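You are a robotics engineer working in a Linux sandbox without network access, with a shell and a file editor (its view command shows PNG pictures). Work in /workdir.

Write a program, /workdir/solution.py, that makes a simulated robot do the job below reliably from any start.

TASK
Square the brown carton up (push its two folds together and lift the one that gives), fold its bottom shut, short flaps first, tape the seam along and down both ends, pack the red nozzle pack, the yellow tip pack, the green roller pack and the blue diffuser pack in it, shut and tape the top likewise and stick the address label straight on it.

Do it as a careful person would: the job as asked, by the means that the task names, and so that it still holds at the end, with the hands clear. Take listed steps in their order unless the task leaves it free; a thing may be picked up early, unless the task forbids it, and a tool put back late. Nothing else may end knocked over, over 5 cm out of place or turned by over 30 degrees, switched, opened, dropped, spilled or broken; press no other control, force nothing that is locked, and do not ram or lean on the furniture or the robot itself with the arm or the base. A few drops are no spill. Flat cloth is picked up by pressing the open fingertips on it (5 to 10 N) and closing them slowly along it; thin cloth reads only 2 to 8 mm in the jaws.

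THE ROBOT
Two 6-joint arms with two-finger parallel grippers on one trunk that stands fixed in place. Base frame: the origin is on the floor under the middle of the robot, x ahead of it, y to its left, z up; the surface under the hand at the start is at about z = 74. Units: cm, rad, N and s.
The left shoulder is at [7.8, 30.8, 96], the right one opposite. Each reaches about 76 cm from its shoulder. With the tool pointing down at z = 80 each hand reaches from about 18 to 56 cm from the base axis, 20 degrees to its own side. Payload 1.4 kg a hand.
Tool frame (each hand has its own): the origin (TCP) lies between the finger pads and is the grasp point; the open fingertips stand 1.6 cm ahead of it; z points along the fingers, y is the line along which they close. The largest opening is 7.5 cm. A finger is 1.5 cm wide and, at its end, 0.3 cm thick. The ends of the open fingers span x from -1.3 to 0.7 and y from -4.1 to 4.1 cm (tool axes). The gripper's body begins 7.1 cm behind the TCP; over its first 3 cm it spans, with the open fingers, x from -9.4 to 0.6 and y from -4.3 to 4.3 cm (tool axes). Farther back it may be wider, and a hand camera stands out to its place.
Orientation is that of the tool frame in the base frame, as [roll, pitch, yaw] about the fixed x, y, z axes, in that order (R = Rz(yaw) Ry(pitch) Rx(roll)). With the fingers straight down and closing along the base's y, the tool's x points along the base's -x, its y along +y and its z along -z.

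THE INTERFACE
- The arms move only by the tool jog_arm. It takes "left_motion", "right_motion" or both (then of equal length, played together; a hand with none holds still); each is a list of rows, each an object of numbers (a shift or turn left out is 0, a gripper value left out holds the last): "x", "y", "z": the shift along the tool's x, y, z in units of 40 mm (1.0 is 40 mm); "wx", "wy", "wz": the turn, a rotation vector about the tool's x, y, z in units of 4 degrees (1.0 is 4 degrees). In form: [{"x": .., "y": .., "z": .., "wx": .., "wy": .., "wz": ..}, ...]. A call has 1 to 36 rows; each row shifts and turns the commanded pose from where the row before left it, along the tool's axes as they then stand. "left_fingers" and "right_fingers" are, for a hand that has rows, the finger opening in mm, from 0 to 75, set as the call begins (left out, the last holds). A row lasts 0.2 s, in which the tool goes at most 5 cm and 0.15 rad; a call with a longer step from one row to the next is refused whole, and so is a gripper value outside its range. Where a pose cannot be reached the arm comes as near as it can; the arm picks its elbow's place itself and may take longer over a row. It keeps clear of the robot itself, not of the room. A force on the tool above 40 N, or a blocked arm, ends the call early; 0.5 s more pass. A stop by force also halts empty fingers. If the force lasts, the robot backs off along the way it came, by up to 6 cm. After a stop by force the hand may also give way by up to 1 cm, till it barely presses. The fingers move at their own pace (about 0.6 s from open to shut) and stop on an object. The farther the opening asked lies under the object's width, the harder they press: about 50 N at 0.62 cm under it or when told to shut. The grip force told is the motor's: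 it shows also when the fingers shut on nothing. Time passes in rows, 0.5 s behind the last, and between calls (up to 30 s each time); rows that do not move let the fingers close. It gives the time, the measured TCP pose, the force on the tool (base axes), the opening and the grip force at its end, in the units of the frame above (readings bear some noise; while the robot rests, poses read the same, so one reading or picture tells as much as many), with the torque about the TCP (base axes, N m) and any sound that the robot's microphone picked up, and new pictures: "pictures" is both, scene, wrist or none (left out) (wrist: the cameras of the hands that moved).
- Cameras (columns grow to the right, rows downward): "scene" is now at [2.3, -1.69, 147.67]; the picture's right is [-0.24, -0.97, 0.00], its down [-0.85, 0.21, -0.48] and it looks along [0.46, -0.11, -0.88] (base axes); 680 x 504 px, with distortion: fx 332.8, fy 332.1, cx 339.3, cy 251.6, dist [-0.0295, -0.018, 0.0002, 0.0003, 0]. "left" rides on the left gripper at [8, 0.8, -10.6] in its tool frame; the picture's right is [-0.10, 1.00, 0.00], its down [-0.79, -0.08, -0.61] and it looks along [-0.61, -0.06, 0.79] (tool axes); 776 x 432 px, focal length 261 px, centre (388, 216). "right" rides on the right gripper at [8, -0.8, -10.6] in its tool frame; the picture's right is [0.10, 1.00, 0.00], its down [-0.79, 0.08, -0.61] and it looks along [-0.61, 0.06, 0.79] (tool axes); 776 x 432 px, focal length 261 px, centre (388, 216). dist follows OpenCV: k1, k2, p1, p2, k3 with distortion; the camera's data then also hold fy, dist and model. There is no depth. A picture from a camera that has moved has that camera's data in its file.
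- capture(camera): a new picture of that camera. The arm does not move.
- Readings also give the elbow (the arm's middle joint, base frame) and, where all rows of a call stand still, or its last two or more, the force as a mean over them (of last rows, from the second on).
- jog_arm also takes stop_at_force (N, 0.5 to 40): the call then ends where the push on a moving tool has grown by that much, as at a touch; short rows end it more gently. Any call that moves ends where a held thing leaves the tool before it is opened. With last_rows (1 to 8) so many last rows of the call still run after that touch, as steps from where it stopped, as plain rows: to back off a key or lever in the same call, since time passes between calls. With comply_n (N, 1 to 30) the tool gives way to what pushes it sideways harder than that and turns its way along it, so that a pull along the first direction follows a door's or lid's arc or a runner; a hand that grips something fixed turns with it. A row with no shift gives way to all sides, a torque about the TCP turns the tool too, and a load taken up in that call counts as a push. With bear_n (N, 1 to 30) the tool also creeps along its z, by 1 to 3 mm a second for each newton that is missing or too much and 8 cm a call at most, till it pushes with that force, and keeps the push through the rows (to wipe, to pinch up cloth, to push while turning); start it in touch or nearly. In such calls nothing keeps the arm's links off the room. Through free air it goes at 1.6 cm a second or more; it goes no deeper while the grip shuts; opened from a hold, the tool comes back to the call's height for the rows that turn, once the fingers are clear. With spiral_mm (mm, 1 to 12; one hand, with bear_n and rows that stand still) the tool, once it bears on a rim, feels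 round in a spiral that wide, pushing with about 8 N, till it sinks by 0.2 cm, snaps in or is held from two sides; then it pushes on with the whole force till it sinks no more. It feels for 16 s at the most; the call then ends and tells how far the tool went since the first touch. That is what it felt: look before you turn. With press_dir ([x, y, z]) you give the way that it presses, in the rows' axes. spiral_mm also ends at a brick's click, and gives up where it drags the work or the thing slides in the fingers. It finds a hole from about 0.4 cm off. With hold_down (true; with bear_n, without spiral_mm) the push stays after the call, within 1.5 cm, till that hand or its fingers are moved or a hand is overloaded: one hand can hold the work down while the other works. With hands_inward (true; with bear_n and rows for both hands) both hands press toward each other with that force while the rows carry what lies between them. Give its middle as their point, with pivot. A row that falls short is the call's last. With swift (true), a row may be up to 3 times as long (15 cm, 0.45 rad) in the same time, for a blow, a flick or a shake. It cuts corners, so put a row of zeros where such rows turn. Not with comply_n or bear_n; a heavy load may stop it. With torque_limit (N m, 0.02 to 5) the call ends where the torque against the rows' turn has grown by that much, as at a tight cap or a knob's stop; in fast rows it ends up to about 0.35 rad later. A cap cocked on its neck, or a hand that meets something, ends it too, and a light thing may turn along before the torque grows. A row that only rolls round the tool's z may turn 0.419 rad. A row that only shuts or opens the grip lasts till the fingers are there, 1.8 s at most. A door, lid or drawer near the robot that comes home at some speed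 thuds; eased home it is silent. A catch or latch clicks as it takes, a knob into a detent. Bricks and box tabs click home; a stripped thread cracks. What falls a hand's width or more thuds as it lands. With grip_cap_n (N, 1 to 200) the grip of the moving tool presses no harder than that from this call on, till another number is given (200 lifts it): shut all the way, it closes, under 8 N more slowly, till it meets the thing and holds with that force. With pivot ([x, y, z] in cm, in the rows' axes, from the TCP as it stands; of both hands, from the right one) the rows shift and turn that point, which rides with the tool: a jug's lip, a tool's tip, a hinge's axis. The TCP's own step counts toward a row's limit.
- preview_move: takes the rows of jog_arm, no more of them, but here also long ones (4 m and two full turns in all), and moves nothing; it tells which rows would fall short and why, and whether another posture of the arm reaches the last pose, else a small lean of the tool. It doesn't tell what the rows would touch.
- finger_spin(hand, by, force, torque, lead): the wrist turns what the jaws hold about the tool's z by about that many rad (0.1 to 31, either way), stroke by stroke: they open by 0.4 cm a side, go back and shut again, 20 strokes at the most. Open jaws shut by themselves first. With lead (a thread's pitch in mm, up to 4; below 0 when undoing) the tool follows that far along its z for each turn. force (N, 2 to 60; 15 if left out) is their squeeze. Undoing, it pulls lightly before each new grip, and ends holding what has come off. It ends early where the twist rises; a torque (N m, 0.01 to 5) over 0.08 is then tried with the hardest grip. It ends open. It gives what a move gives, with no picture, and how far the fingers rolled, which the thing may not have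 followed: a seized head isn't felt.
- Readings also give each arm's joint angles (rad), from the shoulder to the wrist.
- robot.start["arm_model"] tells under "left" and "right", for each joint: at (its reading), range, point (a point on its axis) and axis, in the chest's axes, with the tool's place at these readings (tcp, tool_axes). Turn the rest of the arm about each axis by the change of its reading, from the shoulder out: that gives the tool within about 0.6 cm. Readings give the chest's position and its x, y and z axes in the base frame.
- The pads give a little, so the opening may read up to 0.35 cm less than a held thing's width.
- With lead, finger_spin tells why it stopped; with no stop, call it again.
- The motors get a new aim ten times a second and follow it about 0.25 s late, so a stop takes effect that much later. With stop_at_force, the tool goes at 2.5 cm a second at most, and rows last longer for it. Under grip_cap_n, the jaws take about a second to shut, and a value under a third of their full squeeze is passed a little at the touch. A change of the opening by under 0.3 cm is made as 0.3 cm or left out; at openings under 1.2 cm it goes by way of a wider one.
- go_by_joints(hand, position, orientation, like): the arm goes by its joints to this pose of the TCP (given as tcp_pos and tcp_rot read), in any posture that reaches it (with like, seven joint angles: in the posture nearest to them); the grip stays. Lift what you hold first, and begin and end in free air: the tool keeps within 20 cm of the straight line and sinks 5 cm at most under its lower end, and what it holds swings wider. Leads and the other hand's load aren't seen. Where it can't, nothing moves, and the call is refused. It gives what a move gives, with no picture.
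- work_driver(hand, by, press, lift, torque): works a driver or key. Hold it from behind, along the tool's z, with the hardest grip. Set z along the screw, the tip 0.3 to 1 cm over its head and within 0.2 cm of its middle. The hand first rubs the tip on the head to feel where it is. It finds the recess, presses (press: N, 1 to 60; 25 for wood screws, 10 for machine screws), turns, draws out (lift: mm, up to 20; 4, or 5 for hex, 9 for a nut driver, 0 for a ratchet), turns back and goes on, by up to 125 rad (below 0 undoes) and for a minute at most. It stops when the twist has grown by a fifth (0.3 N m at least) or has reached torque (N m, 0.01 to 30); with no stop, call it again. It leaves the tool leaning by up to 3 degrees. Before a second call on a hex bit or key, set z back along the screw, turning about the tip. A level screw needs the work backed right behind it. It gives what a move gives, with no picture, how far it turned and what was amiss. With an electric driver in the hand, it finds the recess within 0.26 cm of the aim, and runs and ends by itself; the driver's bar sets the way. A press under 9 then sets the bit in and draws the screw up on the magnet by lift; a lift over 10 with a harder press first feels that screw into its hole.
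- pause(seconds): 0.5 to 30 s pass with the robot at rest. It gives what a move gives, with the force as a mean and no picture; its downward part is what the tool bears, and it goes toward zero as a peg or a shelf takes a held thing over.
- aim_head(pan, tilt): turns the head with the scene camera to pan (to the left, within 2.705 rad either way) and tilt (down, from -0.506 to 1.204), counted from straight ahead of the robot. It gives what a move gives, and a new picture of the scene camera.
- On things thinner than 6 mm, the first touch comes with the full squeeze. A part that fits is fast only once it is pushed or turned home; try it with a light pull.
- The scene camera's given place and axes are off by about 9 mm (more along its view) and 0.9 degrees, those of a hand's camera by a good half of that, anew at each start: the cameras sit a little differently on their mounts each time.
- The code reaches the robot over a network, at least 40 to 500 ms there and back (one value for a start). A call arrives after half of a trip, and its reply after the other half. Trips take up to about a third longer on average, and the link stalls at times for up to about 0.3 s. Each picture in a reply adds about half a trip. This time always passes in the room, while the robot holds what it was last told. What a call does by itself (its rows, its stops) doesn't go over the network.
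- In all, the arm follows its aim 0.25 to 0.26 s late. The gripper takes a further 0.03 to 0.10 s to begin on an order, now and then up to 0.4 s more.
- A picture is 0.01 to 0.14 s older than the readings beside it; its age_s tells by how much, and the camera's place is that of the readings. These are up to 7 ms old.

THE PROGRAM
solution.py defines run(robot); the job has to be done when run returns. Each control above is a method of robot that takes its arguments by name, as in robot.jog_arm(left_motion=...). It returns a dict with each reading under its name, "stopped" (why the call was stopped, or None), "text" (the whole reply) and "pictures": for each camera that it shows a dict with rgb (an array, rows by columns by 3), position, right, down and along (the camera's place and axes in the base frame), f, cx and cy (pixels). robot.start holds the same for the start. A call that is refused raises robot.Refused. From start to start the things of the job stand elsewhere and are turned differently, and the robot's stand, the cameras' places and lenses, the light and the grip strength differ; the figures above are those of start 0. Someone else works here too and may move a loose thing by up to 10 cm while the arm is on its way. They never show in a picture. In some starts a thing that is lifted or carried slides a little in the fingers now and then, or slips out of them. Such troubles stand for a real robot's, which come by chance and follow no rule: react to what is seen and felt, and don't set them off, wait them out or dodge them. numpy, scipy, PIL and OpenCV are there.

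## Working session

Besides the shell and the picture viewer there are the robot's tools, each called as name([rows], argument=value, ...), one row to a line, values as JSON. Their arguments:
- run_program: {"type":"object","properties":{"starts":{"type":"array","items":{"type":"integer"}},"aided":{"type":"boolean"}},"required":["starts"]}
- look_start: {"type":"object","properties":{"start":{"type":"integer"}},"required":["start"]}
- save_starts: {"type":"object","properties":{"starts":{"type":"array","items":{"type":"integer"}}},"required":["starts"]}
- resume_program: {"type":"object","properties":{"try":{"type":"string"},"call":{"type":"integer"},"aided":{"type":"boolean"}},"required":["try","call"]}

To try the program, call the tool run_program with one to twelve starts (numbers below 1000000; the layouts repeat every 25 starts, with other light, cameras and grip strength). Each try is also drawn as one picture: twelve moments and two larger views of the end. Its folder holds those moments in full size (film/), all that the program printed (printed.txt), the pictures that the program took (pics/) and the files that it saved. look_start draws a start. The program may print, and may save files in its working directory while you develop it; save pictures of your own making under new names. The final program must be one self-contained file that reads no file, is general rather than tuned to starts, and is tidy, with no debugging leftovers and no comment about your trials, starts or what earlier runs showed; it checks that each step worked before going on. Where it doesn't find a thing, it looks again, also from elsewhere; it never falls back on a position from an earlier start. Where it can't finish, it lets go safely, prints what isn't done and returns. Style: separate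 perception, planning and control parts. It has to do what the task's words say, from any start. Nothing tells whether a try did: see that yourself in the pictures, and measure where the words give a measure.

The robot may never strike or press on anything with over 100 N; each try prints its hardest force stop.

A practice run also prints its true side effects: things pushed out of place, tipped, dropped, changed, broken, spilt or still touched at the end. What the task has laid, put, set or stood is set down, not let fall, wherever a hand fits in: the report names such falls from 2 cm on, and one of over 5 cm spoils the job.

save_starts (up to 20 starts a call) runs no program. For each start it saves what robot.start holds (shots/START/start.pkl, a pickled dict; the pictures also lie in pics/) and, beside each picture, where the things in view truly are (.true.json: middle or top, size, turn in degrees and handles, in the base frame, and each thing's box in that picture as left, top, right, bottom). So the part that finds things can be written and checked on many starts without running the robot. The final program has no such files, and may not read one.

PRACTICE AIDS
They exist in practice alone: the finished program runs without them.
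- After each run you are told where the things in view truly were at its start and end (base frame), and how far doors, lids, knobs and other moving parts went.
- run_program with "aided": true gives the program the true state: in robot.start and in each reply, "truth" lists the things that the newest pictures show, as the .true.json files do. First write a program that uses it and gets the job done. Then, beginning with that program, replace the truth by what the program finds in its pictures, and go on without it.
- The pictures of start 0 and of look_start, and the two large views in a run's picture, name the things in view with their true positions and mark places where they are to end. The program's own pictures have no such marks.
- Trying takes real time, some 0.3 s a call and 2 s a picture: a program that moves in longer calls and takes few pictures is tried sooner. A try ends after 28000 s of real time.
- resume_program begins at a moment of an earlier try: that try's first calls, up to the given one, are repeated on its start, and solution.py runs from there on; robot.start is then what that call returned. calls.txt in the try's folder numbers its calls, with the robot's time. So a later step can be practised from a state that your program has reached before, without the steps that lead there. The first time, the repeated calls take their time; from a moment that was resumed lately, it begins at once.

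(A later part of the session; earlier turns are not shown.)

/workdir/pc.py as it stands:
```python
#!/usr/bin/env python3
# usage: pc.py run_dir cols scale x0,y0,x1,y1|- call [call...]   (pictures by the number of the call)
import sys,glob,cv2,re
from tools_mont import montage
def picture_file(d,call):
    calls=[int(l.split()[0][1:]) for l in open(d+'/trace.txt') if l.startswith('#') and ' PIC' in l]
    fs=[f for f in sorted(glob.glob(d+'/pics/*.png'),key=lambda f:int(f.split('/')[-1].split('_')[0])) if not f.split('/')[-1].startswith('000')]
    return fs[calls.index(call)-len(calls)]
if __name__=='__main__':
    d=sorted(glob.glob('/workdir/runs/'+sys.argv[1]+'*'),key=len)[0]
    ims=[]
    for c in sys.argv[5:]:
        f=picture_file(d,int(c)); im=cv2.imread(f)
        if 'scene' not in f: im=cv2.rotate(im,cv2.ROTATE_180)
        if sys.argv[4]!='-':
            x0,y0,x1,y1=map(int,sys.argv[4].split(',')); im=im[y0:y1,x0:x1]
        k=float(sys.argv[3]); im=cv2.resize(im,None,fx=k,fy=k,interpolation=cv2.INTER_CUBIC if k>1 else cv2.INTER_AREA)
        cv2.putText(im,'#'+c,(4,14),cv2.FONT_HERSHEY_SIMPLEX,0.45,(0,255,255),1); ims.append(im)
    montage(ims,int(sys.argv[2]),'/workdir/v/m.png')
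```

```bash
cd /workdir && sed -n 218,236p src/c_poses.py; cat dev/t_fold.py; cd dev; python3 t_fold.py 107_start0 107_start2 107_start4 107_start12 107_start7 107_start3 | cut -c1-150
```

```text
            return frames, holds
    return None


# --- The flaps ---

# A flap springs back by two fifths, so the short ones are bent far into the box.
FLAP_STAND_OFF, TUCKED = 5.2, 148.0

# The way of a hand that folds one flap: how far inside and above the hinge its tip is, its pitch and its efforts inward and down.
SINGLE_FOLD = ((-5.7, 6.3, 4, 0.0, 0.0), (-3.2, 5.2, 4, 0.15, 0.0), (0.0, 5.0, 4, 0.75, 0.3), (2.8, 4.7, 6, 0.95, 0.4),
               (4.2, 3.7, 12, 0.8, 0.6), (5.2, 2.1, 22, 0.45, 0.85), (5.5, 0.0, 32, 0.1, 1.3))
BRACING_PITCH = {"left": 45, "right": 58}


def flap_pose(box, top, flap, inside, above, pitch, inward=0.0, down=0.0, lean=1.0):
    """A fingertip at a flap's hinge. At a low pitch the fingers' sloping backs push the flap by its edge."""
    tip = spot(box, *flap.out * (flap.half - inside) + UP * (top + flap.rise + above))
    axes = pointing(pitch, azimuth_of(-flap.out), -INWARD[flap.side] * flap.lean * lean)
from lib import *
import sys
def tip(x,s,off=TIP):
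    R=Rotation.from_euler('xyz',x[s+'_tcp_rot']).as_matrix(); return np.array(x[s+'_tcp_pos'])+R@off,R
for run in sys.argv[1:]:
    log=pickle.load(open(f'/workdir/runs/{run}/log.pkl','rb')); T={}
    for n,name,chain,x,aim in log:
        for t in x.get('truth') or []: T[t['name']]=t
        if chain.startswith('move<fold_flap') and name=='jog_arm':
            C=T['brown carton']; top=BOTTOM_UP if C['centre'][2]>83 else UPRIGHT
            yaw=C['yaw']+90; c=np.array(C['centre']); A=rot_z(yaw)@AHEAD
            sgn=1 if top==BOTTOM_UP else -1
            mid=c+A*7.7*sgn
            o=[]
            for s,sg in (('left',1),('right',-1)):
                p,R=tip(x,s); d=p-mid
                F=np.array(x[s+'_contact_force'])
                o.append('%s in %5.1f up %5.1f al %4.1f Fin %3.0f Fz %3.0f'%(s[0],7.7-sg*d@A,p[2]-74-top+.25,d@rot_z(yaw)@LEFT,F@A*sg,F[2]))
            fl=[T[k]['now'] for k in T if ('back' in k or 'front' in k) and ('bottom' if top==BOTTOM_UP else 'top') in k]
            if 'up  1' not in o[0][:20] or 1: print(run[4:],n,'yaw %.0f'%yaw,*o,np.round(fl))
start0 104 yaw 59 l in   0.5 up   5.6 al -0.6 Fin   5 Fz   3 r in  -0.1 up  -1.8 al -0.2 Fin   5 Fz   0 [22. -1.]
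start0 105 yaw 60 l in   3.9 up   5.0 al -0.8 Fin   4 Fz   4 r in  -0.1 up  -1.7 al -0.3 Fin   5 Fz   0 [43. -1.]
start0 106 yaw 60 l in   4.6 up   4.1 al -0.8 Fin   2 Fz   5 r in  -0.1 up  -1.8 al -0.2 Fin   3 Fz  -2 [54. -1.]
start0 107 yaw 59 l in   5.5 up   2.3 al -0.5 Fin   0 Fz   6 r in  -0.2 up  -1.8 al -0.3 Fin   1 Fz   0 [71. -1.]
start0 108 yaw 59 l in   5.3 up   0.4 al -0.3 Fin  -1 Fz  11 r in  -0.6 up  -2.3 al -0.3 Fin   1 Fz   1 [91. -1.]
start0 110 yaw 59 l in  -5.4 up   5.7 al -0.4 Fin  -0 Fz  -1 r in  -3.4 up  -2.2 al -0.3 Fin  -1 Fz  -0 [53. -1.]
start0 115 yaw 62 l in  -0.1 up  -2.3 al -0.4 Fin   4 Fz   0 r in   1.0 up   5.4 al -0.4 Fin   7 Fz   2 [53. 18.]
start0 116 yaw 62 l in  -0.1 up  -2.5 al -0.3 Fin   4 Fz   0 r in   4.1 up   5.1 al -0.7 Fin   4 Fz   4 [53. 41.]
start0 117 yaw 62 l in  -0.2 up  -2.3 al -0.3 Fin   3 Fz  -1 r in   4.8 up   3.9 al -0.7 Fin   3 Fz   5 [53. 54.]
start0 118 yaw 62 l in  -0.2 up  -2.2 al -0.4 Fin   1 Fz  -1 r in   5.6 up   2.4 al -0.8 Fin  -2 Fz   7 [53. 70.]
start0 119 yaw 62 l in  -1.3 up  -2.4 al -0.7 Fin  -1 Fz   0 r in   5.7 up   0.8 al -0.9 Fin  -1 Fz  12 [53. 90.]
start0 121 yaw 61 l in  -3.5 up  -2.0 al -1.5 Fin   0 Fz   1 r in  -5.4 up   6.2 al -1.2 Fin  -4 Fz   1 [53. 53.]
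start2 120 yaw 61 l in   1.2 up   5.5 al -1.3 Fin   5 Fz   2 r in  -0.8 up  -2.2 al -0.4 Fin   5 Fz   0 [28. -1.]
start2 121 yaw 58 l in   4.0 up   5.4 al -1.3 Fin   6 Fz   2 r in  -0.6 up  -1.8 al -1.0 Fin   6 Fz   0 [43. -1.]
start2 122 yaw 58 l in   4.1 up   4.9 al -1.5 Fin   4 Fz   6 r in  -0.6 up  -2.0 al -0.9 Fin   3 Fz   1 [47. -1.]
start2 123 yaw 58 l in   4.9 up   3.3 al -1.6 Fin   3 Fz   6 r in  -0.6 up  -2.0 al -1.2 Fin   3 Fz   2 [70. -1.]
start2 124 yaw 58 l in   5.1 up   1.9 al -1.4 Fin   3 Fz  12 r in  -0.7 up  -2.3 al -1.1 Fin   2 Fz  -1 [91. -1.]
start2 125 yaw 59 l in  -5.7 up   5.9 al -0.8 Fin  -1 Fz  -3 r in  -3.5 up  -2.2 al -1.4 Fin  -1 Fz  -1 [48. -1.]
start2 136 yaw 57 l in   3.5 up   4.5 al -0.4 Fin   2 Fz   1 r in  -0.5 up  -1.0 al -1.5 Fin   1 Fz  -1 [50. -1.]
start2 137 yaw 57 l in   6.3 up   4.0 al -0.3 Fin   3 Fz   1 r in  -0.4 up  -0.9 al -1.4 Fin   2 Fz  -1 [71. -1.]
start2 138 yaw 57 l in   6.6 up   3.2 al -0.3 Fin   1 Fz   3 r in  -0.5 up  -1.1 al -1.4 Fin   2 Fz   1 [79. -1.]
start2 139 yaw 57 l in   6.4 up   2.1 al -0.3 Fin  -0 Fz  10 r in  -0.9 up  -1.4 al -1.5 Fin  -1 Fz  -0 [90. -1.]
start2 140 yaw 57 l in   6.3 up   1.8 al -0.6 Fin  -0 Fz  15 r in  -1.6 up  -2.2 al -1.4 Fin   0 Fz  -0 [90. -1.]
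start2 142 yaw 57 l in  -4.5 up   5.8 al  0.2 Fin  -0 Fz  -1 r in  -4.5 up  -2.4 al -1.1 Fin  -1 Fz  -0 [53. -1.]
start2 147 yaw 54 l in   0.6 up  -2.2 al -0.6 Fin   3 Fz  -0 r in   0.6 up   5.4 al -1.2 Fin   8 Fz   1 [53. 19.]
start2 148 yaw 54 l in   0.7 up  -2.1 al -0.7 Fin   6 Fz  -0 r in   3.3 up   5.1 al -1.1 Fin   0 Fz   6 [53. 37.]
start2 149 yaw 53 l in   0.6 up  -2.2 al -0.5 Fin   3 Fz   0 r in   3.8 up   4.0 al -1.1 Fin   1 Fz   6 [53. 48.]
start2 150 yaw 53 l in   0.4 up  -2.2 al -0.4 Fin   2 Fz   0 r in   4.8 up   2.2 al -1.2 Fin  -2 Fz   6 [53. 68.]
start2 151 yaw 53 l in  -0.7 up  -2.4 al -0.6 Fin   0 Fz   0 r in   4.9 up   0.3 al -1.3 Fin  -2 Fz  11 [53. 90.]
start2 153 yaw 54 l in  -2.5 up  -2.2 al  0.0 Fin  -1 Fz   1 r in  -6.2 up   6.2 al -1.1 Fin  -3 Fz   1 [53. 53.]
start4 186 yaw 63 l in   0.9 up   5.6 al -1.0 Fin   5 Fz   3 r in  -0.3 up  -2.1 al -0.6 Fin   6 Fz   0 [24. -1.]
start4 187 yaw 64 l in   4.4 up   4.5 al -0.8 Fin   6 Fz   4 r in  -0.3 up  -1.6 al -0.6 Fin   3 Fz  -1 [45. -1.]
start4 188 yaw 64 l in   4.6 up   4.1 al -1.0 Fin   2 Fz   6 r in  -0.3 up  -1.8 al -0.5 Fin   4 Fz  -1 [50. -1.]
start4 189 yaw 64 l in   5.4 up   2.6 al -1.1 Fin   1 Fz   7 r in  -0.4 up  -1.9 al -0.6 Fin   2 Fz   0 [73. -1.]
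start4 190 yaw 64 l in   5.1 up   1.5 al -1.1 Fin   1 Fz  14 r in  -0.7 up  -2.3 al -0.3 Fin  -1 Fz  -0 [90. -1.]
start4 192 yaw 64 l in  -5.4 up   5.9 al -1.3 Fin  -0 Fz  -1 r in  -3.5 up  -2.3 al -0.6 Fin  -2 Fz   0 [53. -1.]
start4 197 yaw 67 l in   0.3 up  -1.9 al -0.5 Fin   6 Fz   2 r in   0.6 up   4.9 al -0.5 Fin   7 Fz   0 [53. 21.]
start4 198 yaw 67 l in   0.3 up  -1.7 al -0.7 Fin   6 Fz   1 r in   3.5 up   4.7 al -0.7 Fin  10 Fz   0 [53. 41.]
start4 199 yaw 66 l in   0.3 up  -1.8 al -0.5 Fin   3 Fz   0 r in   4.0 up   3.7 al -0.7 Fin  -1 Fz   6 [53. 51.]
start4 200 yaw 66 l in   0.2 up  -1.8 al -0.6 Fin   2 Fz  -0 r in   4.8 up   2.1 al -0.6 Fin  -1 Fz   7 [53. 67.]
start4 201 yaw 66 l in  -0.7 up  -2.1 al -0.9 Fin  -0 Fz  -0 r in   4.9 up   0.3 al -0.7 Fin  -1 Fz   9 [53. 90.]
start4 203 yaw 67 l in  -2.9 up  -2.3 al -1.2 Fin  -1 Fz  -0 r in  -6.0 up   6.2 al -0.2 Fin  -3 Fz   2 [52. 53.]
start12 97 yaw 61 l in   0.5 up   5.1 al -0.8 Fin   5 Fz   2 r in  -0.4 up  -2.2 al -0.1 Fin   6 Fz  -0 [22.  0.]
start12 98 yaw 62 l in   8.5 up   3.6 al  0.2 Fin  -0 Fz   2 r in  -0.4 up  -0.8 al -0.3 Fin   2 Fz  -1 [16.  0.]
start12 99 yaw 63 l in   7.3 up   0.5 al  1.4 Fin  -0 Fz   1 r in  -0.8 up  -0.8 al -0.2 Fin   1 Fz  -0 [16.  0.]
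start12 100 yaw 63 l in   6.5 up  -2.1 al  2.4 Fin  -0 Fz   1 r in  -1.5 up  -1.6 al -0.0 Fin   1 Fz  -1 [16.  0.]
start12 101 yaw 61 l in   6.9 up  -3.8 al  2.3 Fin  -0 Fz   9 r in  -3.7 up  -2.3 al -0.2 Fin  -0 Fz  -0 [20.  0.]
start12 102 yaw 61 l in   8.2 up  -3.8 al  2.3 Fin  -1 Fz   6 r in  -2.6 up  -1.7 al -0.4 Fin   0 Fz  -1 [23.  0.]
start12 104 yaw 53 l in   2.1 up   5.4 al -1.0 Fin  -1 Fz  -3 r in -11.3 up  -2.4 al -3.5 Fin  -0 Fz  -1 [15.  0.]
start12 115 yaw 59 l in  -0.8 up  -2.5 al -0.6 Fin   6 Fz  -1 r in   1.7 up   5.0 al -0.2 Fin  11 Fz  -2 [15. 26.]
start12 116 yaw 58 l in  -0.8 up  -2.7 al  0.4 Fin   1 Fz   0 r in   6.9 up   4.5 al -0.7 Fin  -1 Fz   4 [16. 60.]
start12 117 yaw 56 l in  -1.0 up  -2.4 al  0.3 Fin   2 Fz  -0 r in   7.7 up   4.0 al -0.8 Fin  -7 Fz   6 [16. 66.]
start12 118 yaw 56 l in  -1.7 up  -2.4 al -0.2 Fin   1 Fz  -1 r in   8.0 up   2.0 al -0.8 Fin  -4 Fz   5 [16. 83.]
start12 119 yaw 56 l in  -3.7 up  -2.6 al -0.8 Fin  -0 Fz  -0 r in   7.8 up   1.1 al -0.8 Fin  -2 Fz  13 [16. 90.]
start12 121 yaw 58 l in  -6.3 up  -2.3 al -1.0 Fin  -0 Fz   0 r in  -2.6 up   6.1 al  0.6 Fin  -2 Fz   2 [16. 53.]
start12 196 yaw 61 l in   1.7 up   4.0 al -0.6 Fin   5 Fz   1 r in  -0.5 up  -1.5 al -0.0 Fin   4 Fz   0 [35. 53.]
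start12 197 yaw 61 l in   7.9 up   3.6 al  0.1 Fin   1 Fz   1 r in  -0.4 up  -0.5 al -0.2 Fin   3 Fz  -2 [17. 53.]
start12 198 yaw 62 l in   6.7 up   1.6 al  0.3 Fin   1 Fz   1 r in  -0.5 up  -0.7 al -0.3 Fin  -1 Fz  -0 [17. 64.]
start12 199 yaw 62 l in   5.8 up  -1.3 al  1.3 Fin  -1 Fz   3 r in  -1.0 up  -1.5 al -0.2 Fin   0 Fz   2 [14. 64.]
start12 200 yaw 63 l in   5.7 up  -3.0 al  1.2 Fin  -1 Fz   9 r in  -2.1 up  -2.3 al  0.1 Fin   0 Fz  -1 [ 2. 70.]
start12 201 yaw 63 l in   6.2 up  -2.9 al  1.2 Fin   2 Fz   8 r in  -1.3 up  -1.9 al -0.1 Fin   1 Fz   1 [ 1. 69.]
start12 203 yaw 53 l in   1.2 up   5.4 al -1.3 Fin   0 Fz  -1 r in -10.6 up  -2.2 al -3.1 Fin  -1 Fz  -1 [ 9. 53.]
start12 214 yaw 60 l in  -1.0 up  -2.4 al -0.4 Fin  -0 Fz   2 r in   5.9 up   4.7 al -0.5 Fin  -5 Fz   4 [10. 55.]
start12 215 yaw 63 l in  -0.9 up  -2.3 al -0.4 Fin   0 Fz   1 r in  11.2 up   4.2 al -1.1 Fin   7 Fz  -3 [10. 53.]
start12 216 yaw 63 l in  -1.8 up  -2.4 al -0.8 Fin  -2 Fz  -0 r in   8.3 up   2.8 al -0.2 Fin  -1 Fz   0 [10. 53.]
start12 217 yaw 59 l in  -5.5 up  -2.5 al -0.3 Fin  -1 Fz  -2 r in   8.9 up   0.5 al  0.7 Fin  -6 Fz   3 [10. 53.]
start12 218 yaw 60 l in  -4.2 up  -2.5 al -0.1 Fin   0 Fz   1 r in  10.7 up   0.8 al  0.4 Fin   1 Fz  -0 [10. 53.]
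start12 219 yaw 59 l in  -8.1 up  -2.7 al -0.6 Fin  -0 Fz  -0 r in  10.3 up  -0.8 al  0.5 Fin  -4 Fz   9 [ 9. 58.]
start12 220 yaw 59 l in  -4.3 up  -2.4 al  0.2 Fin  -1 Fz  -0 r in  11.3 up  -1.0 al  0.8 Fin   3 Fz   5 [ 7. 60.]
start12 222 yaw 44 l in -15.6 up  -2.4 al  3.3 Fin  -2 Fz   1 r in   5.1 up   6.2 al -1.7 Fin  -2 Fz   1 [ 9. 47.]
start12 291 yaw 61 l in   1.6 up   4.2 al -0.6 Fin   4 Fz   1 r in  -0.4 up  -1.6 al -0.1 Fin   4 Fz  -1 [33. 53.]
start12 292 yaw 62 l in   8.1 up   3.6 al -0.2 Fin   1 Fz   1 r in  -0.4 up  -0.7 al  0.0 Fin   1 Fz  -0 [15. 55.]
start12 293 yaw 62 l in   6.9 up   1.8 al -0.2 Fin  -1 Fz   2 r in  -0.5 up  -0.8 al -0.6 Fin  -1 Fz  -0 [15. 71.]
start12 294 yaw 62 l in   6.4 up  -0.1 al  0.0 Fin  -1 Fz   4 r in  -1.3 up  -1.6 al -0.6 Fin   1 Fz   0 [15. 85.]
start12 295 yaw 62 l in   5.7 up  -3.1 al  1.0 Fin  -2 Fz  10 r in  -1.9 up  -2.4 al -0.5 Fin  -1 Fz   0 [ 1. 70.]
start12 297 yaw 53 l in   1.3 up   5.3 al -1.6 Fin  -0 Fz   0 r in -10.0 up  -2.3 al -3.6 Fin  -1 Fz  -1 [ 9. 53.]
start12 309 yaw 61 l in  -0.9 up  -2.4 al -0.3 Fin   2 Fz  -1 r in   5.9 up   4.6 al -0.4 Fin   5 Fz  -2 [10. 56.]
start12 310 yaw 62 l in  -0.9 up  -2.4 al  0.2 Fin   0 Fz  -1 r in  11.0 up   4.2 al -0.6 Fin   7 Fz  -4 [10. 53.]
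start12 311 yaw 62 l in  -1.8 up  -2.4 al -0.5 Fin  -0 Fz   0 r in   8.3 up   2.7 al  0.0 Fin   3 Fz   0 [10. 53.]
start12 312 yaw 59 l in  -5.3 up  -2.6 al -0.1 Fin  -1 Fz  -0 r in   8.8 up   0.5 al  0.8 Fin  -3 Fz   1 [10. 53.]
start12 313 yaw 60 l in  -4.6 up  -2.6 al -0.0 Fin  -2 Fz   1 r in  10.5 up   0.8 al  0.6 Fin   3 Fz  -0 [10. 53.]
start12 314 yaw 59 l in  -8.0 up  -2.6 al -0.5 Fin   0 Fz  -0 r in  10.4 up  -0.9 al  0.6 Fin  -2 Fz   8 [ 9. 57.]
start12 315 yaw 60 l in  -4.5 up  -2.5 al -0.1 Fin   1 Fz   0 r in  11.3 up  -1.0 al  0.7 Fin   5 Fz   4 [ 8. 59.]
start12 317 yaw 44 l in -15.8 up  -2.3 al  3.4 Fin  -1 Fz  -1 r in   5.0 up   6.1 al -1.9 Fin  -5 Fz   1 [ 9. 46.]
start12 386 yaw 61 l in   1.6 up   4.0 al -0.5 Fin   4 Fz   2 r in  -0.4 up  -1.5 al -0.0 Fin   5 Fz   0 [34. 53.]
start12 387 yaw 62 l in   7.7 up   3.1 al  0.0 Fin  -1 Fz   2 r in  -0.4 up  -0.8 al -0.1 Fin   2 Fz  -0 [18. 54.]
start12 388 yaw 62 l in   6.8 up   1.7 al  0.0 Fin   0 Fz   3 r in  -0.4 up  -0.9 al -0.3 Fin   1 Fz   1 [18. 65.]
start12 389 yaw 62 l in   5.7 up  -1.2 al  0.9 Fin   0 Fz   3 r in  -0.6 up  -1.4 al -0.6 Fin  -1 Fz  -0 [14. 67.]
start12 390 yaw 62 l in   5.4 up  -3.0 al  1.0 Fin  -1 Fz   9 r in  -1.8 up  -2.4 al -0.2 Fin   0 Fz   2 [ 3. 73.]
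start12 391 yaw 62 l in   6.0 up  -3.0 al  1.1 Fin   0 Fz  10 r in  -1.1 up  -2.0 al -0.3 Fin   0 Fz  -1 [ 2. 71.]
start12 393 yaw 53 l in   1.3 up   5.2 al -1.3 Fin  -2 Fz  -3 r in -10.4 up  -2.2 al -3.4 Fin  -1 Fz  -0 [10. 53.]
start12 405 yaw 60 l in  -0.9 up  -2.5 al -0.2 Fin   3 Fz  -1 r in   5.8 up   4.6 al -0.2 Fin   9 Fz  -2 [11. 56.]
start12 406 yaw 62 l in  -1.1 up  -2.3 al -0.1 Fin  -2 Fz  -1 r in  11.3 up   4.3 al -0.7 Fin  -5 Fz   1 [11. 53.]
start12 407 yaw 62 l in  -1.6 up  -2.3 al -0.5 Fin   2 Fz   0 r in   8.2 up   2.6 al  0.1 Fin  -1 Fz  -2 [11. 53.]
start12 408 yaw 59 l in  -5.2 up  -2.7 al -0.2 Fin  -2 Fz  -0 r in   8.9 up   0.5 al  0.7 Fin  -6 Fz   1 [11. 53.]
start12 409 yaw 59 l in  -6.3 up  -2.7 al -0.5 Fin  -2 Fz  -1 r in  10.6 up  -0.8 al  0.8 Fin  -2 Fz   7 [10. 63.]
start12 411 yaw 48 l in -14.4 up  -2.4 al  0.8 Fin  -1 Fz   0 r in   4.7 up   6.3 al -1.9 Fin  -4 Fz   1 [10. 48.]
start7 105 yaw 65 l in   1.0 up   5.5 al -0.9 Fin   6 Fz   2 r in  -0.4 up  -2.1 al -0.7 Fin   5 Fz   0 [-1. 24.]
start7 106 yaw 65 l in   4.7 up   5.6 al -1.0 Fin   4 Fz   3 r in  -0.4 up  -1.9 al -0.7 Fin   4 Fz  -1 [-1. 44.]
start7 107 yaw 65 l in   5.7 up   4.2 al -1.0 Fin   1 Fz   5 r in  -0.5 up  -1.8 al -0.8 Fin   2 Fz   1 [-1. 57.]
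start7 108 yaw 65 l in   6.5 up   2.1 al -0.7 Fin  -0 Fz   6 r in  -0.5 up  -1.9 al -0.9 Fin  -0 Fz  -0 [-1. 74.]
start7 109 yaw 65 l in   5.9 up   0.3 al -0.4 Fin  -2 Fz  10 r in  -1.1 up  -2.4 al -0.7 Fin   0 Fz   1 [-1. 90.]
start7 111 yaw 65 l in  -5.0 up   5.9 al -0.7 Fin  -0 Fz   0 r in  -4.0 up  -2.5 al -0.6 Fin  -0 Fz  -2 [-1. 53.]
start7 116 yaw 66 l in  -0.2 up  -2.2 al -0.4 Fin   4 Fz   0 r in   1.0 up   5.2 al -0.9 Fin   4 Fz   5 [22. 53.]
start7 117 yaw 66 l in  -0.1 up  -2.1 al -0.3 Fin   4 Fz   1 r in   3.9 up   4.8 al -0.8 Fin   8 Fz   1 [44. 53.]
start7 118 yaw 66 l in  -0.1 up  -2.1 al -0.4 Fin   3 Fz  -0 r in   4.6 up   3.6 al -0.9 Fin  -1 Fz   6 [56. 53.]
start7 119 yaw 66 l in  -0.3 up  -2.1 al -0.4 Fin   1 Fz  -4 r in   5.3 up   2.0 al -0.8 Fin  -0 Fz   7 [72. 53.]
start7 120 yaw 66 l in  -1.2 up  -2.2 al -0.7 Fin   1 Fz   0 r in   5.4 up   0.5 al -0.8 Fin  -1 Fz  11 [90. 53.]
start7 122 yaw 66 l in  -3.7 up  -2.2 al  0.4 Fin  -1 Fz  -0 r in  -5.5 up   6.0 al  0.3 Fin  -2 Fz  -0 [53. 53.]
start7 345 yaw 61 l in   0.7 up   5.5 al -0.7 Fin   4 Fz   4 r in  -0.4 up  -1.9 al -0.7 Fin   4 Fz  -0 [ 22. -12.]
start7 346 yaw 62 l in   3.6 up   4.4 al -0.8 Fin   5 Fz   4 r in  -0.4 up  -1.9 al -0.8 Fin   4 Fz  -3 [ 43. -12.]
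start7 347 yaw 62 l in   4.5 up   3.8 al -0.8 Fin   4 Fz   5 r in  -0.4 up  -2.0 al -0.7 Fin   3 Fz   0 [ 53. -12.]
start7 348 yaw 62 l in   5.4 up   2.0 al -0.9 Fin   3 Fz   4 r in  -0.5 up  -2.0 al -0.7 Fin   1 Fz   0 [ 71. -12.]
start7 349 yaw 62 l in   5.4 up   0.3 al -0.8 Fin   0 Fz  10 r in  -0.8 up  -2.2 al -0.8 Fin  -0 Fz   2 [ 90. -12.]
start7 351 yaw 62 l in  -5.4 up   6.1 al -1.0 Fin   0 Fz  -1 r in  -3.8 up  -2.1 al -0.8 Fin  -1 Fz   0 [ 53. -12.]
start7 356 yaw 62 l in  -0.1 up  -2.2 al -0.3 Fin   6 Fz  -2 r in   0.8 up   5.2 al -0.7 Fin   6 Fz   2 [53. 21.]
start7 357 yaw 62 l in  -0.0 up  -2.2 al -0.3 Fin   6 Fz  -0 r in   3.3 up   4.7 al -0.6 Fin  11 Fz   1 [53. 40.]
start7 358 yaw 62 l in  -0.1 up  -2.2 al -0.4 Fin   4 Fz   0 r in   4.2 up   3.7 al -0.7 Fin   1 Fz   5 [53. 54.]
start7 359 yaw 62 l in  -0.2 up  -2.2 al -0.3 Fin   2 Fz   2 r in   5.0 up   2.1 al -0.7 Fin   1 Fz   6 [53. 71.]
start7 360 yaw 62 l in  -0.6 up  -2.1 al -0.5 Fin   0 Fz   1 r in   5.0 up   0.5 al -0.7 Fin  -0 Fz  13 [53. 90.]
start7 362 yaw 62 l in  -3.8 up  -2.2 al -0.4 Fin   0 Fz   1 r in  -5.5 up   6.1 al -0.5 Fin  -2 Fz   0 [53. 53.]
start3 126 yaw 65 l in   1.1 up   5.6 al -0.8 Fin   6 Fz   3 r in  -0.6 up  -2.1 al -0.2 Fin   5 Fz  -0 [24. -1.]
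start3 127 yaw 66 l in   5.3 up   5.6 al -0.9 Fin   4 Fz   3 r in  -0.7 up  -1.8 al -0.4 Fin   6 Fz   1 [46. -1.]
start3 128 yaw 66 l in   6.3 up   4.1 al -0.9 Fin   1 Fz   4 r in  -0.8 up  -1.9 al -0.3 Fin   3 Fz   1 [60. -1.]
start3 129 yaw 66 l in   6.9 up   2.1 al -0.7 Fin  -1 Fz   4 r in  -0.8 up  -1.9 al -0.3 Fin   0 Fz  -2 [77. -1.]
start3 130 yaw 66 l in   6.6 up   0.5 al -0.5 Fin  -1 Fz  11 r in  -1.5 up  -2.4 al -0.4 Fin  -0 Fz  -1 [91. -1.]
start3 132 yaw 66 l in  -4.4 up   5.8 al -1.6 Fin  -0 Fz  -1 r in  -4.3 up  -2.3 al -0.5 Fin   0 Fz   0 [53. -1.]
start3 137 yaw 70 l in  -0.1 up  -2.4 al -0.9 Fin   4 Fz  -1 r in   0.8 up   5.2 al -0.5 Fin   3 Fz   4 [53. 20.]
start3 138 yaw 71 l in   0.0 up  -2.7 al -0.7 Fin   4 Fz   0 r in   4.3 up   4.9 al -0.8 Fin   4 Fz   5 [53. 44.]
start3 139 yaw 71 l in  -0.1 up  -2.3 al -1.1 Fin   4 Fz   0 r in   5.1 up   3.8 al -0.9 Fin   3 Fz   5 [53. 58.]
start3 140 yaw 71 l in  -0.2 up  -2.3 al -1.2 Fin   1 Fz   0 r in   5.7 up   2.3 al -0.9 Fin   0 Fz   7 [53. 75.]
start3 141 yaw 71 l in  -1.2 up  -2.5 al -1.3 Fin  -0 Fz  -0 r in   5.5 up   1.1 al -1.0 Fin  -0 Fz  15 [53. 90.]
start3 143 yaw 71 l in  -3.4 up  -2.3 al -0.7 Fin  -0 Fz  -0 r in  -5.0 up   6.1 al  1.2 Fin  -0 Fz   1 [53. 53.]
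start3 374 yaw 61 l in   1.0 up   5.3 al -0.8 Fin   4 Fz   3 r in  -0.8 up  -2.1 al -0.8 Fin   6 Fz   1 [-7. 26.]
start3 375 yaw 63 l in   4.5 up   4.9 al -1.1 Fin   4 Fz   3 r in  -0.6 up  -1.9 al -0.8 Fin   7 Fz   2 [-7. 45.]
start3 376 yaw 63 l in   5.1 up   4.0 al -1.0 Fin   3 Fz   6 r in  -0.7 up  -1.9 al -0.8 Fin   4 Fz   1 [-7. 54.]
start3 377 yaw 63 l in   6.0 up   2.2 al -1.0 Fin   1 Fz   6 r in  -0.8 up  -2.0 al -0.7 Fin   2 Fz   1 [-7. 73.]
start3 378 yaw 63 l in   5.8 up   0.5 al -0.9 Fin   1 Fz  14 r in  -0.9 up  -2.1 al -0.7 Fin   0 Fz   1 [-7. 90.]
start3 380 yaw 63 l in  -5.1 up   5.7 al -1.2 Fin  -0 Fz   0 r in  -3.9 up  -2.4 al -0.5 Fin  -1 Fz  -0 [-8. 53.]
start3 385 yaw 65 l in  -0.1 up  -2.4 al -0.2 Fin   4 Fz   0 r in   0.5 up   5.3 al -0.1 Fin   8 Fz   3 [18. 53.]
start3 386 yaw 66 l in  -0.1 up  -2.4 al -0.3 Fin   4 Fz   3 r in   3.8 up   4.8 al -0.1 Fin  10 Fz   1 [41. 53.]
start3 387 yaw 66 l in  -0.2 up  -2.5 al -0.3 Fin   3 Fz   1 r in   4.8 up   3.9 al -0.2 Fin  -1 Fz   5 [55. 53.]
start3 388 yaw 66 l in  -0.3 up  -2.5 al -0.2 Fin   2 Fz   0 r in   5.4 up   2.3 al -0.3 Fin  -3 Fz   6 [73. 53.]
start3 389 yaw 66 l in  -1.1 up  -2.6 al -0.6 Fin  -1 Fz   0 r in   5.4 up   1.1 al -0.2 Fin  -0 Fz  17 [90. 53.]
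start3 391 yaw 66 l in  -3.7 up  -2.6 al -0.6 Fin  -0 Fz   0 r in  -4.9 up   6.4 al  0.7 Fin  -3 Fz   0 [53. 53.]
```

```bash
cd /workdir && grep -n "TROUBLE\|STEP" runs/107_start4/trace.txt | cut -c1-120; awk '/STEP 10/{p=1} p' runs/107_start4/trace.txt | sed 's/move<//' | grep -v "settle" | cut -c1-200 | head -60; sed -n 134,223p src/e_job.py; sed -n 696,724p src/e_job.py
```

```text
1:=== STEP 0 finding the things at call 0
20:=== STEP 1 squaring the carton up at call 10
53:TROUBLE a move was stopped: stopped in row 3 (right hand): the held thing left the tool; the commanded pose is now th
99:TROUBLE a fingertip does not get down to the table @ open_out < square_up
201:=== STEP 2 standing it bottom up at call 141
220:=== STEP 3 folding its bottom shut at call 154
283:=== STEP 4 taping its bottom at call 204
393:TROUBLE the tape does not cover the seam and the ends @ tape < attempt
510:=== STEP 5 laying it over at call 390
539:=== STEP 6 standing it upright at call 410
552:=== STEP 7 packing the red pack at call 418
558:TROUBLE the red pack has moved @ see_pack_below < take_pack
584:=== STEP 8 packing the yellow pack at call 438
604:=== STEP 9 packing the green pack at call 455
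622:=== STEP 10 packing the blue pack at call 470
635:TROUBLE a move was stopped: stopped in row 5 (left hand): the held thing left the tool; the commanded pose is now th
653:TROUBLE the blue pack has moved @ see_pack_below < take_pack
671:TROUBLE the blue pack has moved @ see_pack_below < take_pack
689:TROUBLE the blue pack has moved @ see_pack_below < take_pack
=== STEP 10 packing the blue pack at call 470
--- attempt pack at call 470
#471 968 travel<take_pack<pack L[49.3 25.3 81.2] F[-2 0 1] g0.0
#474 970 hand<see_pack_below<take_pack<pack PIC
    find_pack_below blue [47.9 24.5 19. ] misfit 0.02 seen 0.96
#475 971 take_pack<pack L[50.1 25.3 77. ] F[-1 0 1] g7.5
#476 972 take_pack<pack L[50.1 25.4 76.4] F[0 0 2] g7.5
#477 976 grip<take_pack<pack L[50.1 25.3 76.2] F[1 1 1] g3.6 | blue=[47.1 24.4 75.5],-162,t1
#478 977 take_pack<pack L[49.8 25.3 80.7] F[-1 0 -2] g3.6 | blue=[46.9 24.4 80. ],-161,t1
#479 980 travel<lower_pack<pack L[50.6 18.8 87.2] F[-3 2 -1] g1.4 STOPPED stopped in row 5 (left hand): the held thing left the tool; the commanded pose is now the measured one | blue=[47.2 20.5 77.6]
#480 980 anchor<travel<lower_pack
TROUBLE a move was stopped: stopped in row 5 (left hand): the held thing left the tool; the commanded pose is now the measured one @ send < <genexpr>
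#481 981 free_hands L[50.6 18.8 87.2] F[0 -1 0] g0.0 R[19.9 -50.1 97.7] F[-2 3 -3] g0.0
#482 985 travel<park<free_hands L[20.1 50. 98. ] F[1 3 2] g0.0 R[20. -50.2 97.8] F[0 -1 0] g0.0
#483 985 picture<scene<find<see_things PIC
    find_gun  [ 44.8 -55.4  24.2] misfit 0.03 seen 0.96
    find_label  [58.9 13.3 -9.9] misfit 0.01 seen 1.00
#484 985 picture<scene<find<see_things PIC
    find_pack blue (47.4,20.5,120)(3.6, 3.0, 7.2) misfit 0.29 seen 0.58
#485 987 picture<scene<find<see_things PIC
    find_pack blue (47.4,20.3,121)(3.6, 3.0, 7.2) misfit 0.11 seen 0.80
#486 988 picture<scene<find<see_carton PIC
    find_carton  [42.  -5.1  1.1 -0.8 -1.9  1.7  1.3] misfit 0.02 seen 0.96
#487 992 travel<take_pack<pack L[48.2 20.4 82.8] F[-2 2 6] g0.0 | blue=[48. 17.7 77.6],166,t90
#491 996 hand<see_pack_below<take_pack<pack PIC | blue=[46.5 15.3 77.6],-43,t90
    find_pack_below blue [ 46.3  13.6 110.1] misfit 0.02 seen 0.92
TROUBLE the blue pack has moved @ see_pack_below < take_pack
#492 999 free_hands L[49.8 20.2 83.2] F[4 1 1] g7.5 R[19.9 -50.2 97.7] F[0 0 1] g0.0 | blue=[46.5 15.2 77.6],-166,t90
#493 1002 travel<park<free_hands L[20.1 50.1 98. ] F[2 3 1] g7.5 R[19.9 -50. 97.8] F[0 0 0] g0.0 | blue=[46.5 15.3 77.6],-49,t90
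#494 1002 picture<scene<find<see_things PIC
    find_gun  [ 44.7 -55.4  24.2] misfit 0.03 seen 0.96
    find_label  [58.9 13.3 -9.6] misfit 0.02 seen 0.99
#495 1002 picture<scene<find<see_things PIC
    find_pack blue (46.7,15.2,112)(3.6, 3.0, 7.2) misfit 0.37 seen 0.51
#496 1004 picture<scene<find<see_things PIC
    find_pack blue (46.6,15.1,115)(3.6, 3.0, 7.2) misfit 0.33 seen 0.55
#497 1006 picture<scene<find<see_things PIC
    find_pack blue (46.7,15.2,110)(3.6, 3.0, 7.2) misfit 0.31 seen 0.58
#498 1007 picture<scene<find<see_carton PIC
    find_carton  [41.9 -5.1  0.9 -0.6 -2.1  1.5  0.4] misfit 0.02 seen 0.96
#499 1012 travel<take_pack<pack L[47.7 20.1 81.6] F[4 0 0] g0.0
#501 1013 hand<see_pack_below<take_pack<pack PIC
    find_pack_below blue [ 46.6  13.4 111.7] misfit 0.01 seen 0.91
TROUBLE the blue pack has moved @ see_pack_below < take_pack
#502 1014 free_hands L[47.4 20.1 81.2] F[-1 0 0] g7.5 R[19.9 -50. 97.7] F[0 1 -1] g0.0
#503 1019 travel<park<free_hands L[20.1 50. 98. ] F[2 2 1] g0.0 R[20. -50. 97.7] F[-1 -1 0] g0.0
#504 1019 picture<scene<find<see_things PIC
    find_gun  [ 44.7 -55.4  24.3] misfit 0.03 seen 0.96
    find_label  [58.9 13.3 -9.8] misfit 0.01 seen 0.99
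#505 1019 picture<scene<find<see_things PIC
    find_pack blue (46.7,15.1,112)(3.6, 3.0, 7.2) misfit 0.37 seen 0.51
#506 1020 picture<scene<find<see_things PIC
    find_pack blue (48.4,15.8,25)(7.2, 3.6, 3.0) misfit 0.47 seen 0.45
#507 1022 picture<scene<find<see_things PIC
    find_pack blue (46.7,15.2,110)(3.6, 3.0, 7.2) misfit 0.29 seen 0.60
#508 1024 picture<scene<find<see_carton PIC
    find_carton  [42.  -5.2  0.8 -1.  -1.7  1.8 -5.6] misfit 0.02 seen 0.96
#509 1028 travel<take_pack<pack L[47.5 20.1 81.4] F[-3 0 1] g0.0
#511 1029 hand<see_pack_below<take_pack<pack PIC
    find_pack_below blue [ 46.6  13.2 110.8] misfit 0.01 seen 0.91
        arms.move({side: [arms.pose(side), shifted(arms.pose(side), UP * 4.0)] for side in presses}, step=1.5)

    def see_pack_below(self, side, name):
        pack = self.bench.packs[name]
        fit = find_pack_below(self.eyes.hand(side), name, pack)
        seen = on_table(*fit.values)
        expect(fit.misfit < 0.3 and alike(seen, pack, 2.5, 20.0), f"the {name} pack has moved")
        return seen

    def take_pack(self, side, name, pick):
        arms, bench = self.arms, self.bench
        pack = bench.packs[name]
        over = pick_pose(pack, pick, HOVER)
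        arms.travel({other(side): PARKED[other(side)], side: over}, bench.blocks())
        arms.settle({side: over}, {side: FULL_OPENING})
        seen = self.see_pack_below(side, name)
        arms.move({side: [arms.lagging(side, pick_pose(seen, pick, height)) for height in (HOVER - 0.5, 0.0)]}, step=1.2)
        if arms.pose(side).p[2] > TABLE + GRIP_HEIGHT + 0.5:
            arms.move({side: shifted(arms.aim[side], UP * (TABLE + GRIP_HEIGHT - arms.pose(side).p[2]))})
        if arms.pose(side).p[2] < TABLE + GRIP_HEIGHT + 1.0:
            arms.grip(side, 0.0, 20.0)
        if not 2.2 < arms.opening(side) < 6.6:
            arms.let_go(side, FULL_OPENING)
            arms.move({side: shifted(arms.aim[side], UP * (HOVER + 1.0))}, step=1.5)
            raise Trouble(f"the {name} pack is not in the jaws")
        pick, (length, width, _) = pick._replace(skew=0), pack.size
        hand, body = pick_pose(pack, pick), [spot(pack, end * (length - width) / 2, 0, width / 2) for end in (-1, 1)]
        arms.load[side] = np.array([np.r_[hand.R.T @ (point - hand.p), width / 2] for point in body])
        self.held = side, name, pick, bench.packs.pop(name)
        arms.move({side: shifted(arms.aim[side], UP * HOVER)}, step=1.5)

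    def put_pack(self, place):
        arms, bench = self.arms, self.bench
        side, name, pick, _ = self.held
        arms.travel({side: pick_pose(place, pick, HOVER)}, bench.blocks(), keep=1.5)
        arms.move({side: [arms.lagging(side, pick_pose(place, pick, height)) for height in (1.0, -0.5)]})
        bench.packs[name], self.held = place, None
        arms.let_go(side, min(arms.opening(side) + 2.2, FULL_OPENING))
        arms.move({side: shifted(arms.aim[side], UP * (HOVER + 0.5))}, step=1.8)

    def clear_away(self, needed):
        """Moves the packs out of the room that is needed, to where the left hand can take them later."""
        bench = self.bench
        standing = [box_block(self.station, BOTTOM_UP)]

        def in_the_way(name):
            pack, earlier = bench.packs[name], list(PACKS)[:list(PACKS).index(name)]
            return (gap_between(pack_block(pack), needed) < -2.0
                    or not plan_pick(name, pack, bench.blocks(name, "carton", *earlier) + standing))

        def moves(names):
            """Ways to set one of them or a neighbour aside, the roomiest first; last, the right hand brings one nearer to the left."""
            beside = [near for near in bench.packs for name in names if 0.0 < norm(bench.packs[near].p - bench.packs[name].p) < 9.5]
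            for (side, margin), name in [*itertools.product((("left", 2.8), ("right", 2.8), ("left", 1.3)), names), *itertools.product([("left", 2.8)], beside)]:
                yield side, name, plan_set_aside(side, name, bench.packs[name], bench.blocks(name, "carton"), needed, bench.table, standing, margin)
            for name in names:
                if not plan_pick(name, bench.packs[name], bench.blocks(name, "carton")):
                    yield "right", name, plan_set_aside("right", name, bench.packs[name], bench.blocks(name, "carton"), [bench.solid()], bench.table, [], 2.8)

        for _ in range(14):
            names = sorted(filter(in_the_way, bench.packs), key=lambda name: norm(bench.packs[name].p - SHOULDER["left"]))
            if not names:
                return
            move = next((move for move in moves(names) if move[2]), None)
            if move:
                side, name, (pick, place) = move
                self.take_pack(side, name, pick)
                self.put_pack(place)
                continue
            pulls = ((name, plan_pull(bench.packs[name], bench.blocks(name, *nudged), bench.table))
                     for nudged in ((), ("carton",)) for name in names[::-1])
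            name, (frames, presses) = expect(next((pull for pull in pulls if pull[1]), None), "a pack can be neither taken nor pulled")
            self.pull_pack(name, frames, presses)
        raise Trouble("the packs do not get out of the way")

    def pull_pack(self, name, frames, presses):
        (side, press), = presses.items()
        over = press_pose(side, frames[0], press, 3.0)
        self.arms.travel({other(side): PARKED[other(side)], side: over}, self.bench.blocks(), keep=2.0)
        self.arms.settle({side: over})
        with contextlib.suppress(Trouble):
            offset = self.see_pack_below(side, name).p - frames[0].p
            frames = [shifted(frame, offset) for frame in frames]
        self.drag(frames, presses, 4.0)
        self.bench.packs[name] = Pack(*frames[-1], self.bench.packs[name].size)
        self.park()
        self.see_things()
        self.see_carton()

    # --- Squaring the carton up ---
    # --- Packing and labelling ---

    def pack(self, name):
        """Puts a pack in its slot. For one that has slipped and is not on the table, the hand's camera looks into the box."""
        arms, bench = self.arms, self.bench
        self.shift_box(self.station, 2.5, 8.0)
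        if name in bench.packs:
            self.take_pack("left", name, expect(plan_pick(name, bench.packs[name], bench.blocks(name)), f"the {name} pack cannot be taken"))
            self.lower_pack(packing_way(bench.carton, SLOTS[name]))
        else:
            arms.travel({"left": peering_pose(bench.carton)}, bench.blocks(), keep=1.5)
            expect(shows_inside(self.eyes.hand("left"), name, bench.carton), f"the {name} pack is not seen in the box")
        bench.loose.remove(name)

    def lower_pack(self, way):
        arms = self.arms
        arms.travel({"left": way[0]}, self.bench.blocks(), keep=1.5)
        arms.settle({"left": way[0]})
        try:
            arms.move({"left": way[1:-1]}, step=1.3, turn=4.0)
            arms.move({"left": arms.lagging("left", shifted(way[-1], -UP * 0.4))}, step=0.8)
            expect(arms.opening("left") > 2.0, "the pack has slipped")
            expect(arms.pose("left").p[2] < way[-1].p[2] + 4.0, "the pack does not go down into the box")
            self.held = None
            arms.let_go("left", arms.opening("left") + 0.9)
        finally:
            arms.move({"left": [pose for pose in way[-2:0:-1] if pose.p[2] > arms.pose("left").p[2]] + way[:1]}, step=1.7, turn=5.0)

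    def stick_label(self):
```

```bash
cd /workdir && ./pc.py 107_start4 3 4 190,170,300,270 495 496 497 && sed -n 1,130p src/b_perception.py
```

```text
# =====================================================================================================================
# Perception: colours as compared with the bare table, and known shapes fitted to their outlines.
# =====================================================================================================================

Fit = namedtuple("Fit", "values misfit seen")

# For each colour: the range of its hue and the strength from which a pixel counts as of that colour.
COLOURS = {"card": (-76, -36, 0.21), "red": (-30, 15, 0.4), "yellow": (-100, -71, 0.35), "green": (-170, -120, 0.3),
           "blue": (100, 155, 0.28), "gun": (-72, 15, 0.36), "tape": (-72, -40, 0.6)}
TOP_VIEW = np.stack(np.meshgrid(np.arange(15.0, 100.0, 0.2), np.arange(-90.0, 70.0, 0.2), indexing="ij"), axis=-1)


class View:
    """A picture with the camera that took it. Balls that cover the robot mark where things may be hidden."""

    def __init__(self, picture, mount=np.zeros(6), hiding=()):
        axes = Rotation.from_matrix(np.column_stack([picture["right"], picture["down"], picture["along"]])).as_matrix()
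        self.rgb = np.asarray(picture["rgb"])
        self.position = np.array(picture["position"], float) + axes @ mount[:3]
        self.R = axes @ turned_by(mount[3:])
        self.K = np.array([[picture["f"], 0, picture["cx"]], [0, picture.get("fy", picture["f"]), picture["cy"]], [0, 0, 1.0]])
        self.distortion = np.array(picture.get("dist", np.zeros(5)), float)
        self.hidden = np.zeros(self.rgb.shape[:2], np.uint8)
        for ball in hiding:
            depth = (ball[:3] - self.position) @ self.R[:, 2]
            if depth > 3.0:
                radius = self.K[0, 0] * (ball[3] + 1.5) * norm(ball[:3] - self.position) / depth ** 2
                cv2.circle(self.hidden, tuple(np.clip(self.project(ball[:3]), -9999, 9999).astype(int).tolist()), int(radius), 1, -1)

    def project(self, points):
        local = (np.asarray(points, float) - self.position) @ self.R
        x, y = (local[..., k] / np.maximum(local[..., 2], 0.1) for k in (0, 1))
        k1, k2, p1, p2, k3 = self.distortion
        r2 = np.minimum(x * x + y * y, 2.5)
        gain = 1 + r2 * (k1 + r2 * (k2 + r2 * k3))
        bent = np.stack([x * gain + 2 * p1 * x * y + p2 * (r2 + 2 * x * x), y * gain + 2 * p2 * x * y + p1 * (r2 + 2 * y * y)], -1)
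        return bent * np.diag(self.K)[:2] + self.K[:2, 2]

    def rays(self, pixels):
        pixels = np.asarray(pixels, float)
        flat = cv2.undistortPoints(pixels.reshape(-1, 1, 2), self.K, self.distortion).reshape(-1, 2)
        return (np.column_stack([flat, np.ones(len(flat))]) @ self.R.T).reshape(pixels.shape[:-1] + (3,))

    def at_height(self, pixels, z):
        rays = self.rays(pixels)
        return self.position + rays * ((z - self.position[2]) / np.minimum(rays[..., 2], -1e-3))[..., None]

    def sample(self, image, points):
        """An image's values where these points are seen; zero outside the picture."""
        pixels = self.project(points).astype(np.float32).reshape(-1, points.shape[-2], 2)
        values = cv2.remap(image.astype(np.float32), pixels[..., 0], pixels[..., 1], cv2.INTER_LINEAR)
        return values.reshape(points.shape[:-1] + image.shape[2:])

    def from_above(self, image, z):
        return self.sample(image, np.dstack([TOP_VIEW, np.full(TOP_VIEW.shape[:2], z)]))

    def tones(self):
        """Hue, strength of colour and lightness of every pixel, as compared with the bare table."""
        logs = np.log(cv2.GaussianBlur(self.rgb.astype(np.float32), (0, 0), 0.6) + 4.0)
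        rows, columns = np.mgrid[0:logs.shape[0]:6, 0:logs.shape[1]:6]
        x, y, _ = self.at_height(np.dstack([columns, rows]), TABLE).transpose(2, 0, 1)
        near = logs[rows, columns]
        grey = np.ptp(near, axis=2) < 0.3
        table = near[grey & (x > 35) & (x < 78) & (y > -55) & (y < 45)]
        table = table if len(table) > 100 else near[grey]
        table = table[table[:, 1] > np.percentile(table[:, 1], 75) - 0.45]
        red, green, blue = (logs - np.median(table, axis=0)).transpose(2, 0, 1)
        return np.degrees(np.arctan2(blue - green, red - green)), np.hypot(blue - green, red - green), green

    def coloured(self, colour):
        """How surely (0 to 1) each pixel is of a colour."""
        hue, strength, light = self.tones
        if colour == "white":
            return np.clip((light - 0.1) / 0.2, 0, 1) * (strength < 0.35)
        low, high, least = COLOURS[colour]
        return np.clip((strength / least - 0.6) / 0.8, 0, 1) * ((hue > low) & (hue < high) & (light > -1.8))

    def evidence(self, *colours):
        """For each pixel: up to 1 where it has one of the colours, down to -1 where it shows something else."""
        evidence = 2 * np.max([self.coloured(colour) for colour in colours], axis=0) - 1
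        return np.where(self.hidden, np.maximum(evidence, 0), evidence).astype(np.float32)

    def patches(self, mask, z, least, most):
        """Middles of the patches of a mask that cover between least and most square cm at a height, largest first."""
        count, names, stats, middles = cv2.connectedComponentsWithStats(mask.astype(np.uint8))
        found = []
        for k in range(1, count):
            p, right, below = self.at_height(middles[k] + vec(0, 0, 1, 0, 0, 1).reshape(3, 2), z)
            area = stats[k, cv2.CC_STAT_AREA] * norm(np.cross(right - p, below - p))
            if least < area < most:
                found.append((area, p))
        return [p for _, p in sorted(found, key=lambda patch: -patch[0])]


def fit_outline(view, evidence, shape, guesses, steps, margin=4.0):
    """Fits the values of a shape (values -> convex sets of points) so that its outline holds most of the evidence."""
    steps = np.asarray(steps, float)
    points = np.vstack([part for guess in guesses for part in shape(guess)])
    pixels = view.project(points)
    border = margin * view.K[0, 0] / norm(points.mean(axis=0) - view.position)
    low = np.maximum(pixels.min(axis=0) - border, 0).astype(int)
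    high = np.minimum(pixels.max(axis=0) + border, evidence.shape[::-1]).astype(int)
    if (high - low).min() < 8:
        return Fit(np.array(guesses[0], float), 1.0, 0.0)
    zoom = 360.0 / (high - low).max()
    field = cv2.resize(evidence[low[1]:high[1], low[0]:high[0]], None, fx=zoom, fy=zoom, interpolation=cv2.INTER_LINEAR)

    def outline(values):
        mask = np.zeros(field.shape, np.uint8)
        for part in shape(values):
            hull = cv2.convexHull(((view.project(part) - low + 0.5) * zoom - 0.5).astype(np.float32))
            cv2.fillConvexPoly(mask, np.round(np.clip(hull, -9999, 9999) * 16).astype(np.int32), 1, cv2.LINE_8, 4)
        return mask

    def held(values):
        return cv2.sumElems(cv2.copyTo(field, outline(values)))[0]

    first = np.array(max(guesses, key=held), float)
    size = max(outline(first).sum(), 1)
    best = np.zeros(len(steps))
    for reach in (1.0, -0.5, 0.25):
        simplex = best + np.vstack([0 * best, reach * np.eye(len(steps))])
        best = optimize.minimize(lambda u: 2e-4 * u @ u - held(first + u * steps) / size, best, method="Nelder-Mead",
                                 options={"initial_simplex": simplex, "xatol": 0.03, "fatol": 1e-3, "maxfev": 70 * len(steps)}).x
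    mask = outline(first + best * steps)
    inside, around = field[mask > 0], field[(cv2.distanceTransform(1 - mask, cv2.DIST_L2, 3) < 0.5 * zoom * border) & (mask == 0)]
    size = max(len(inside), 1)
```

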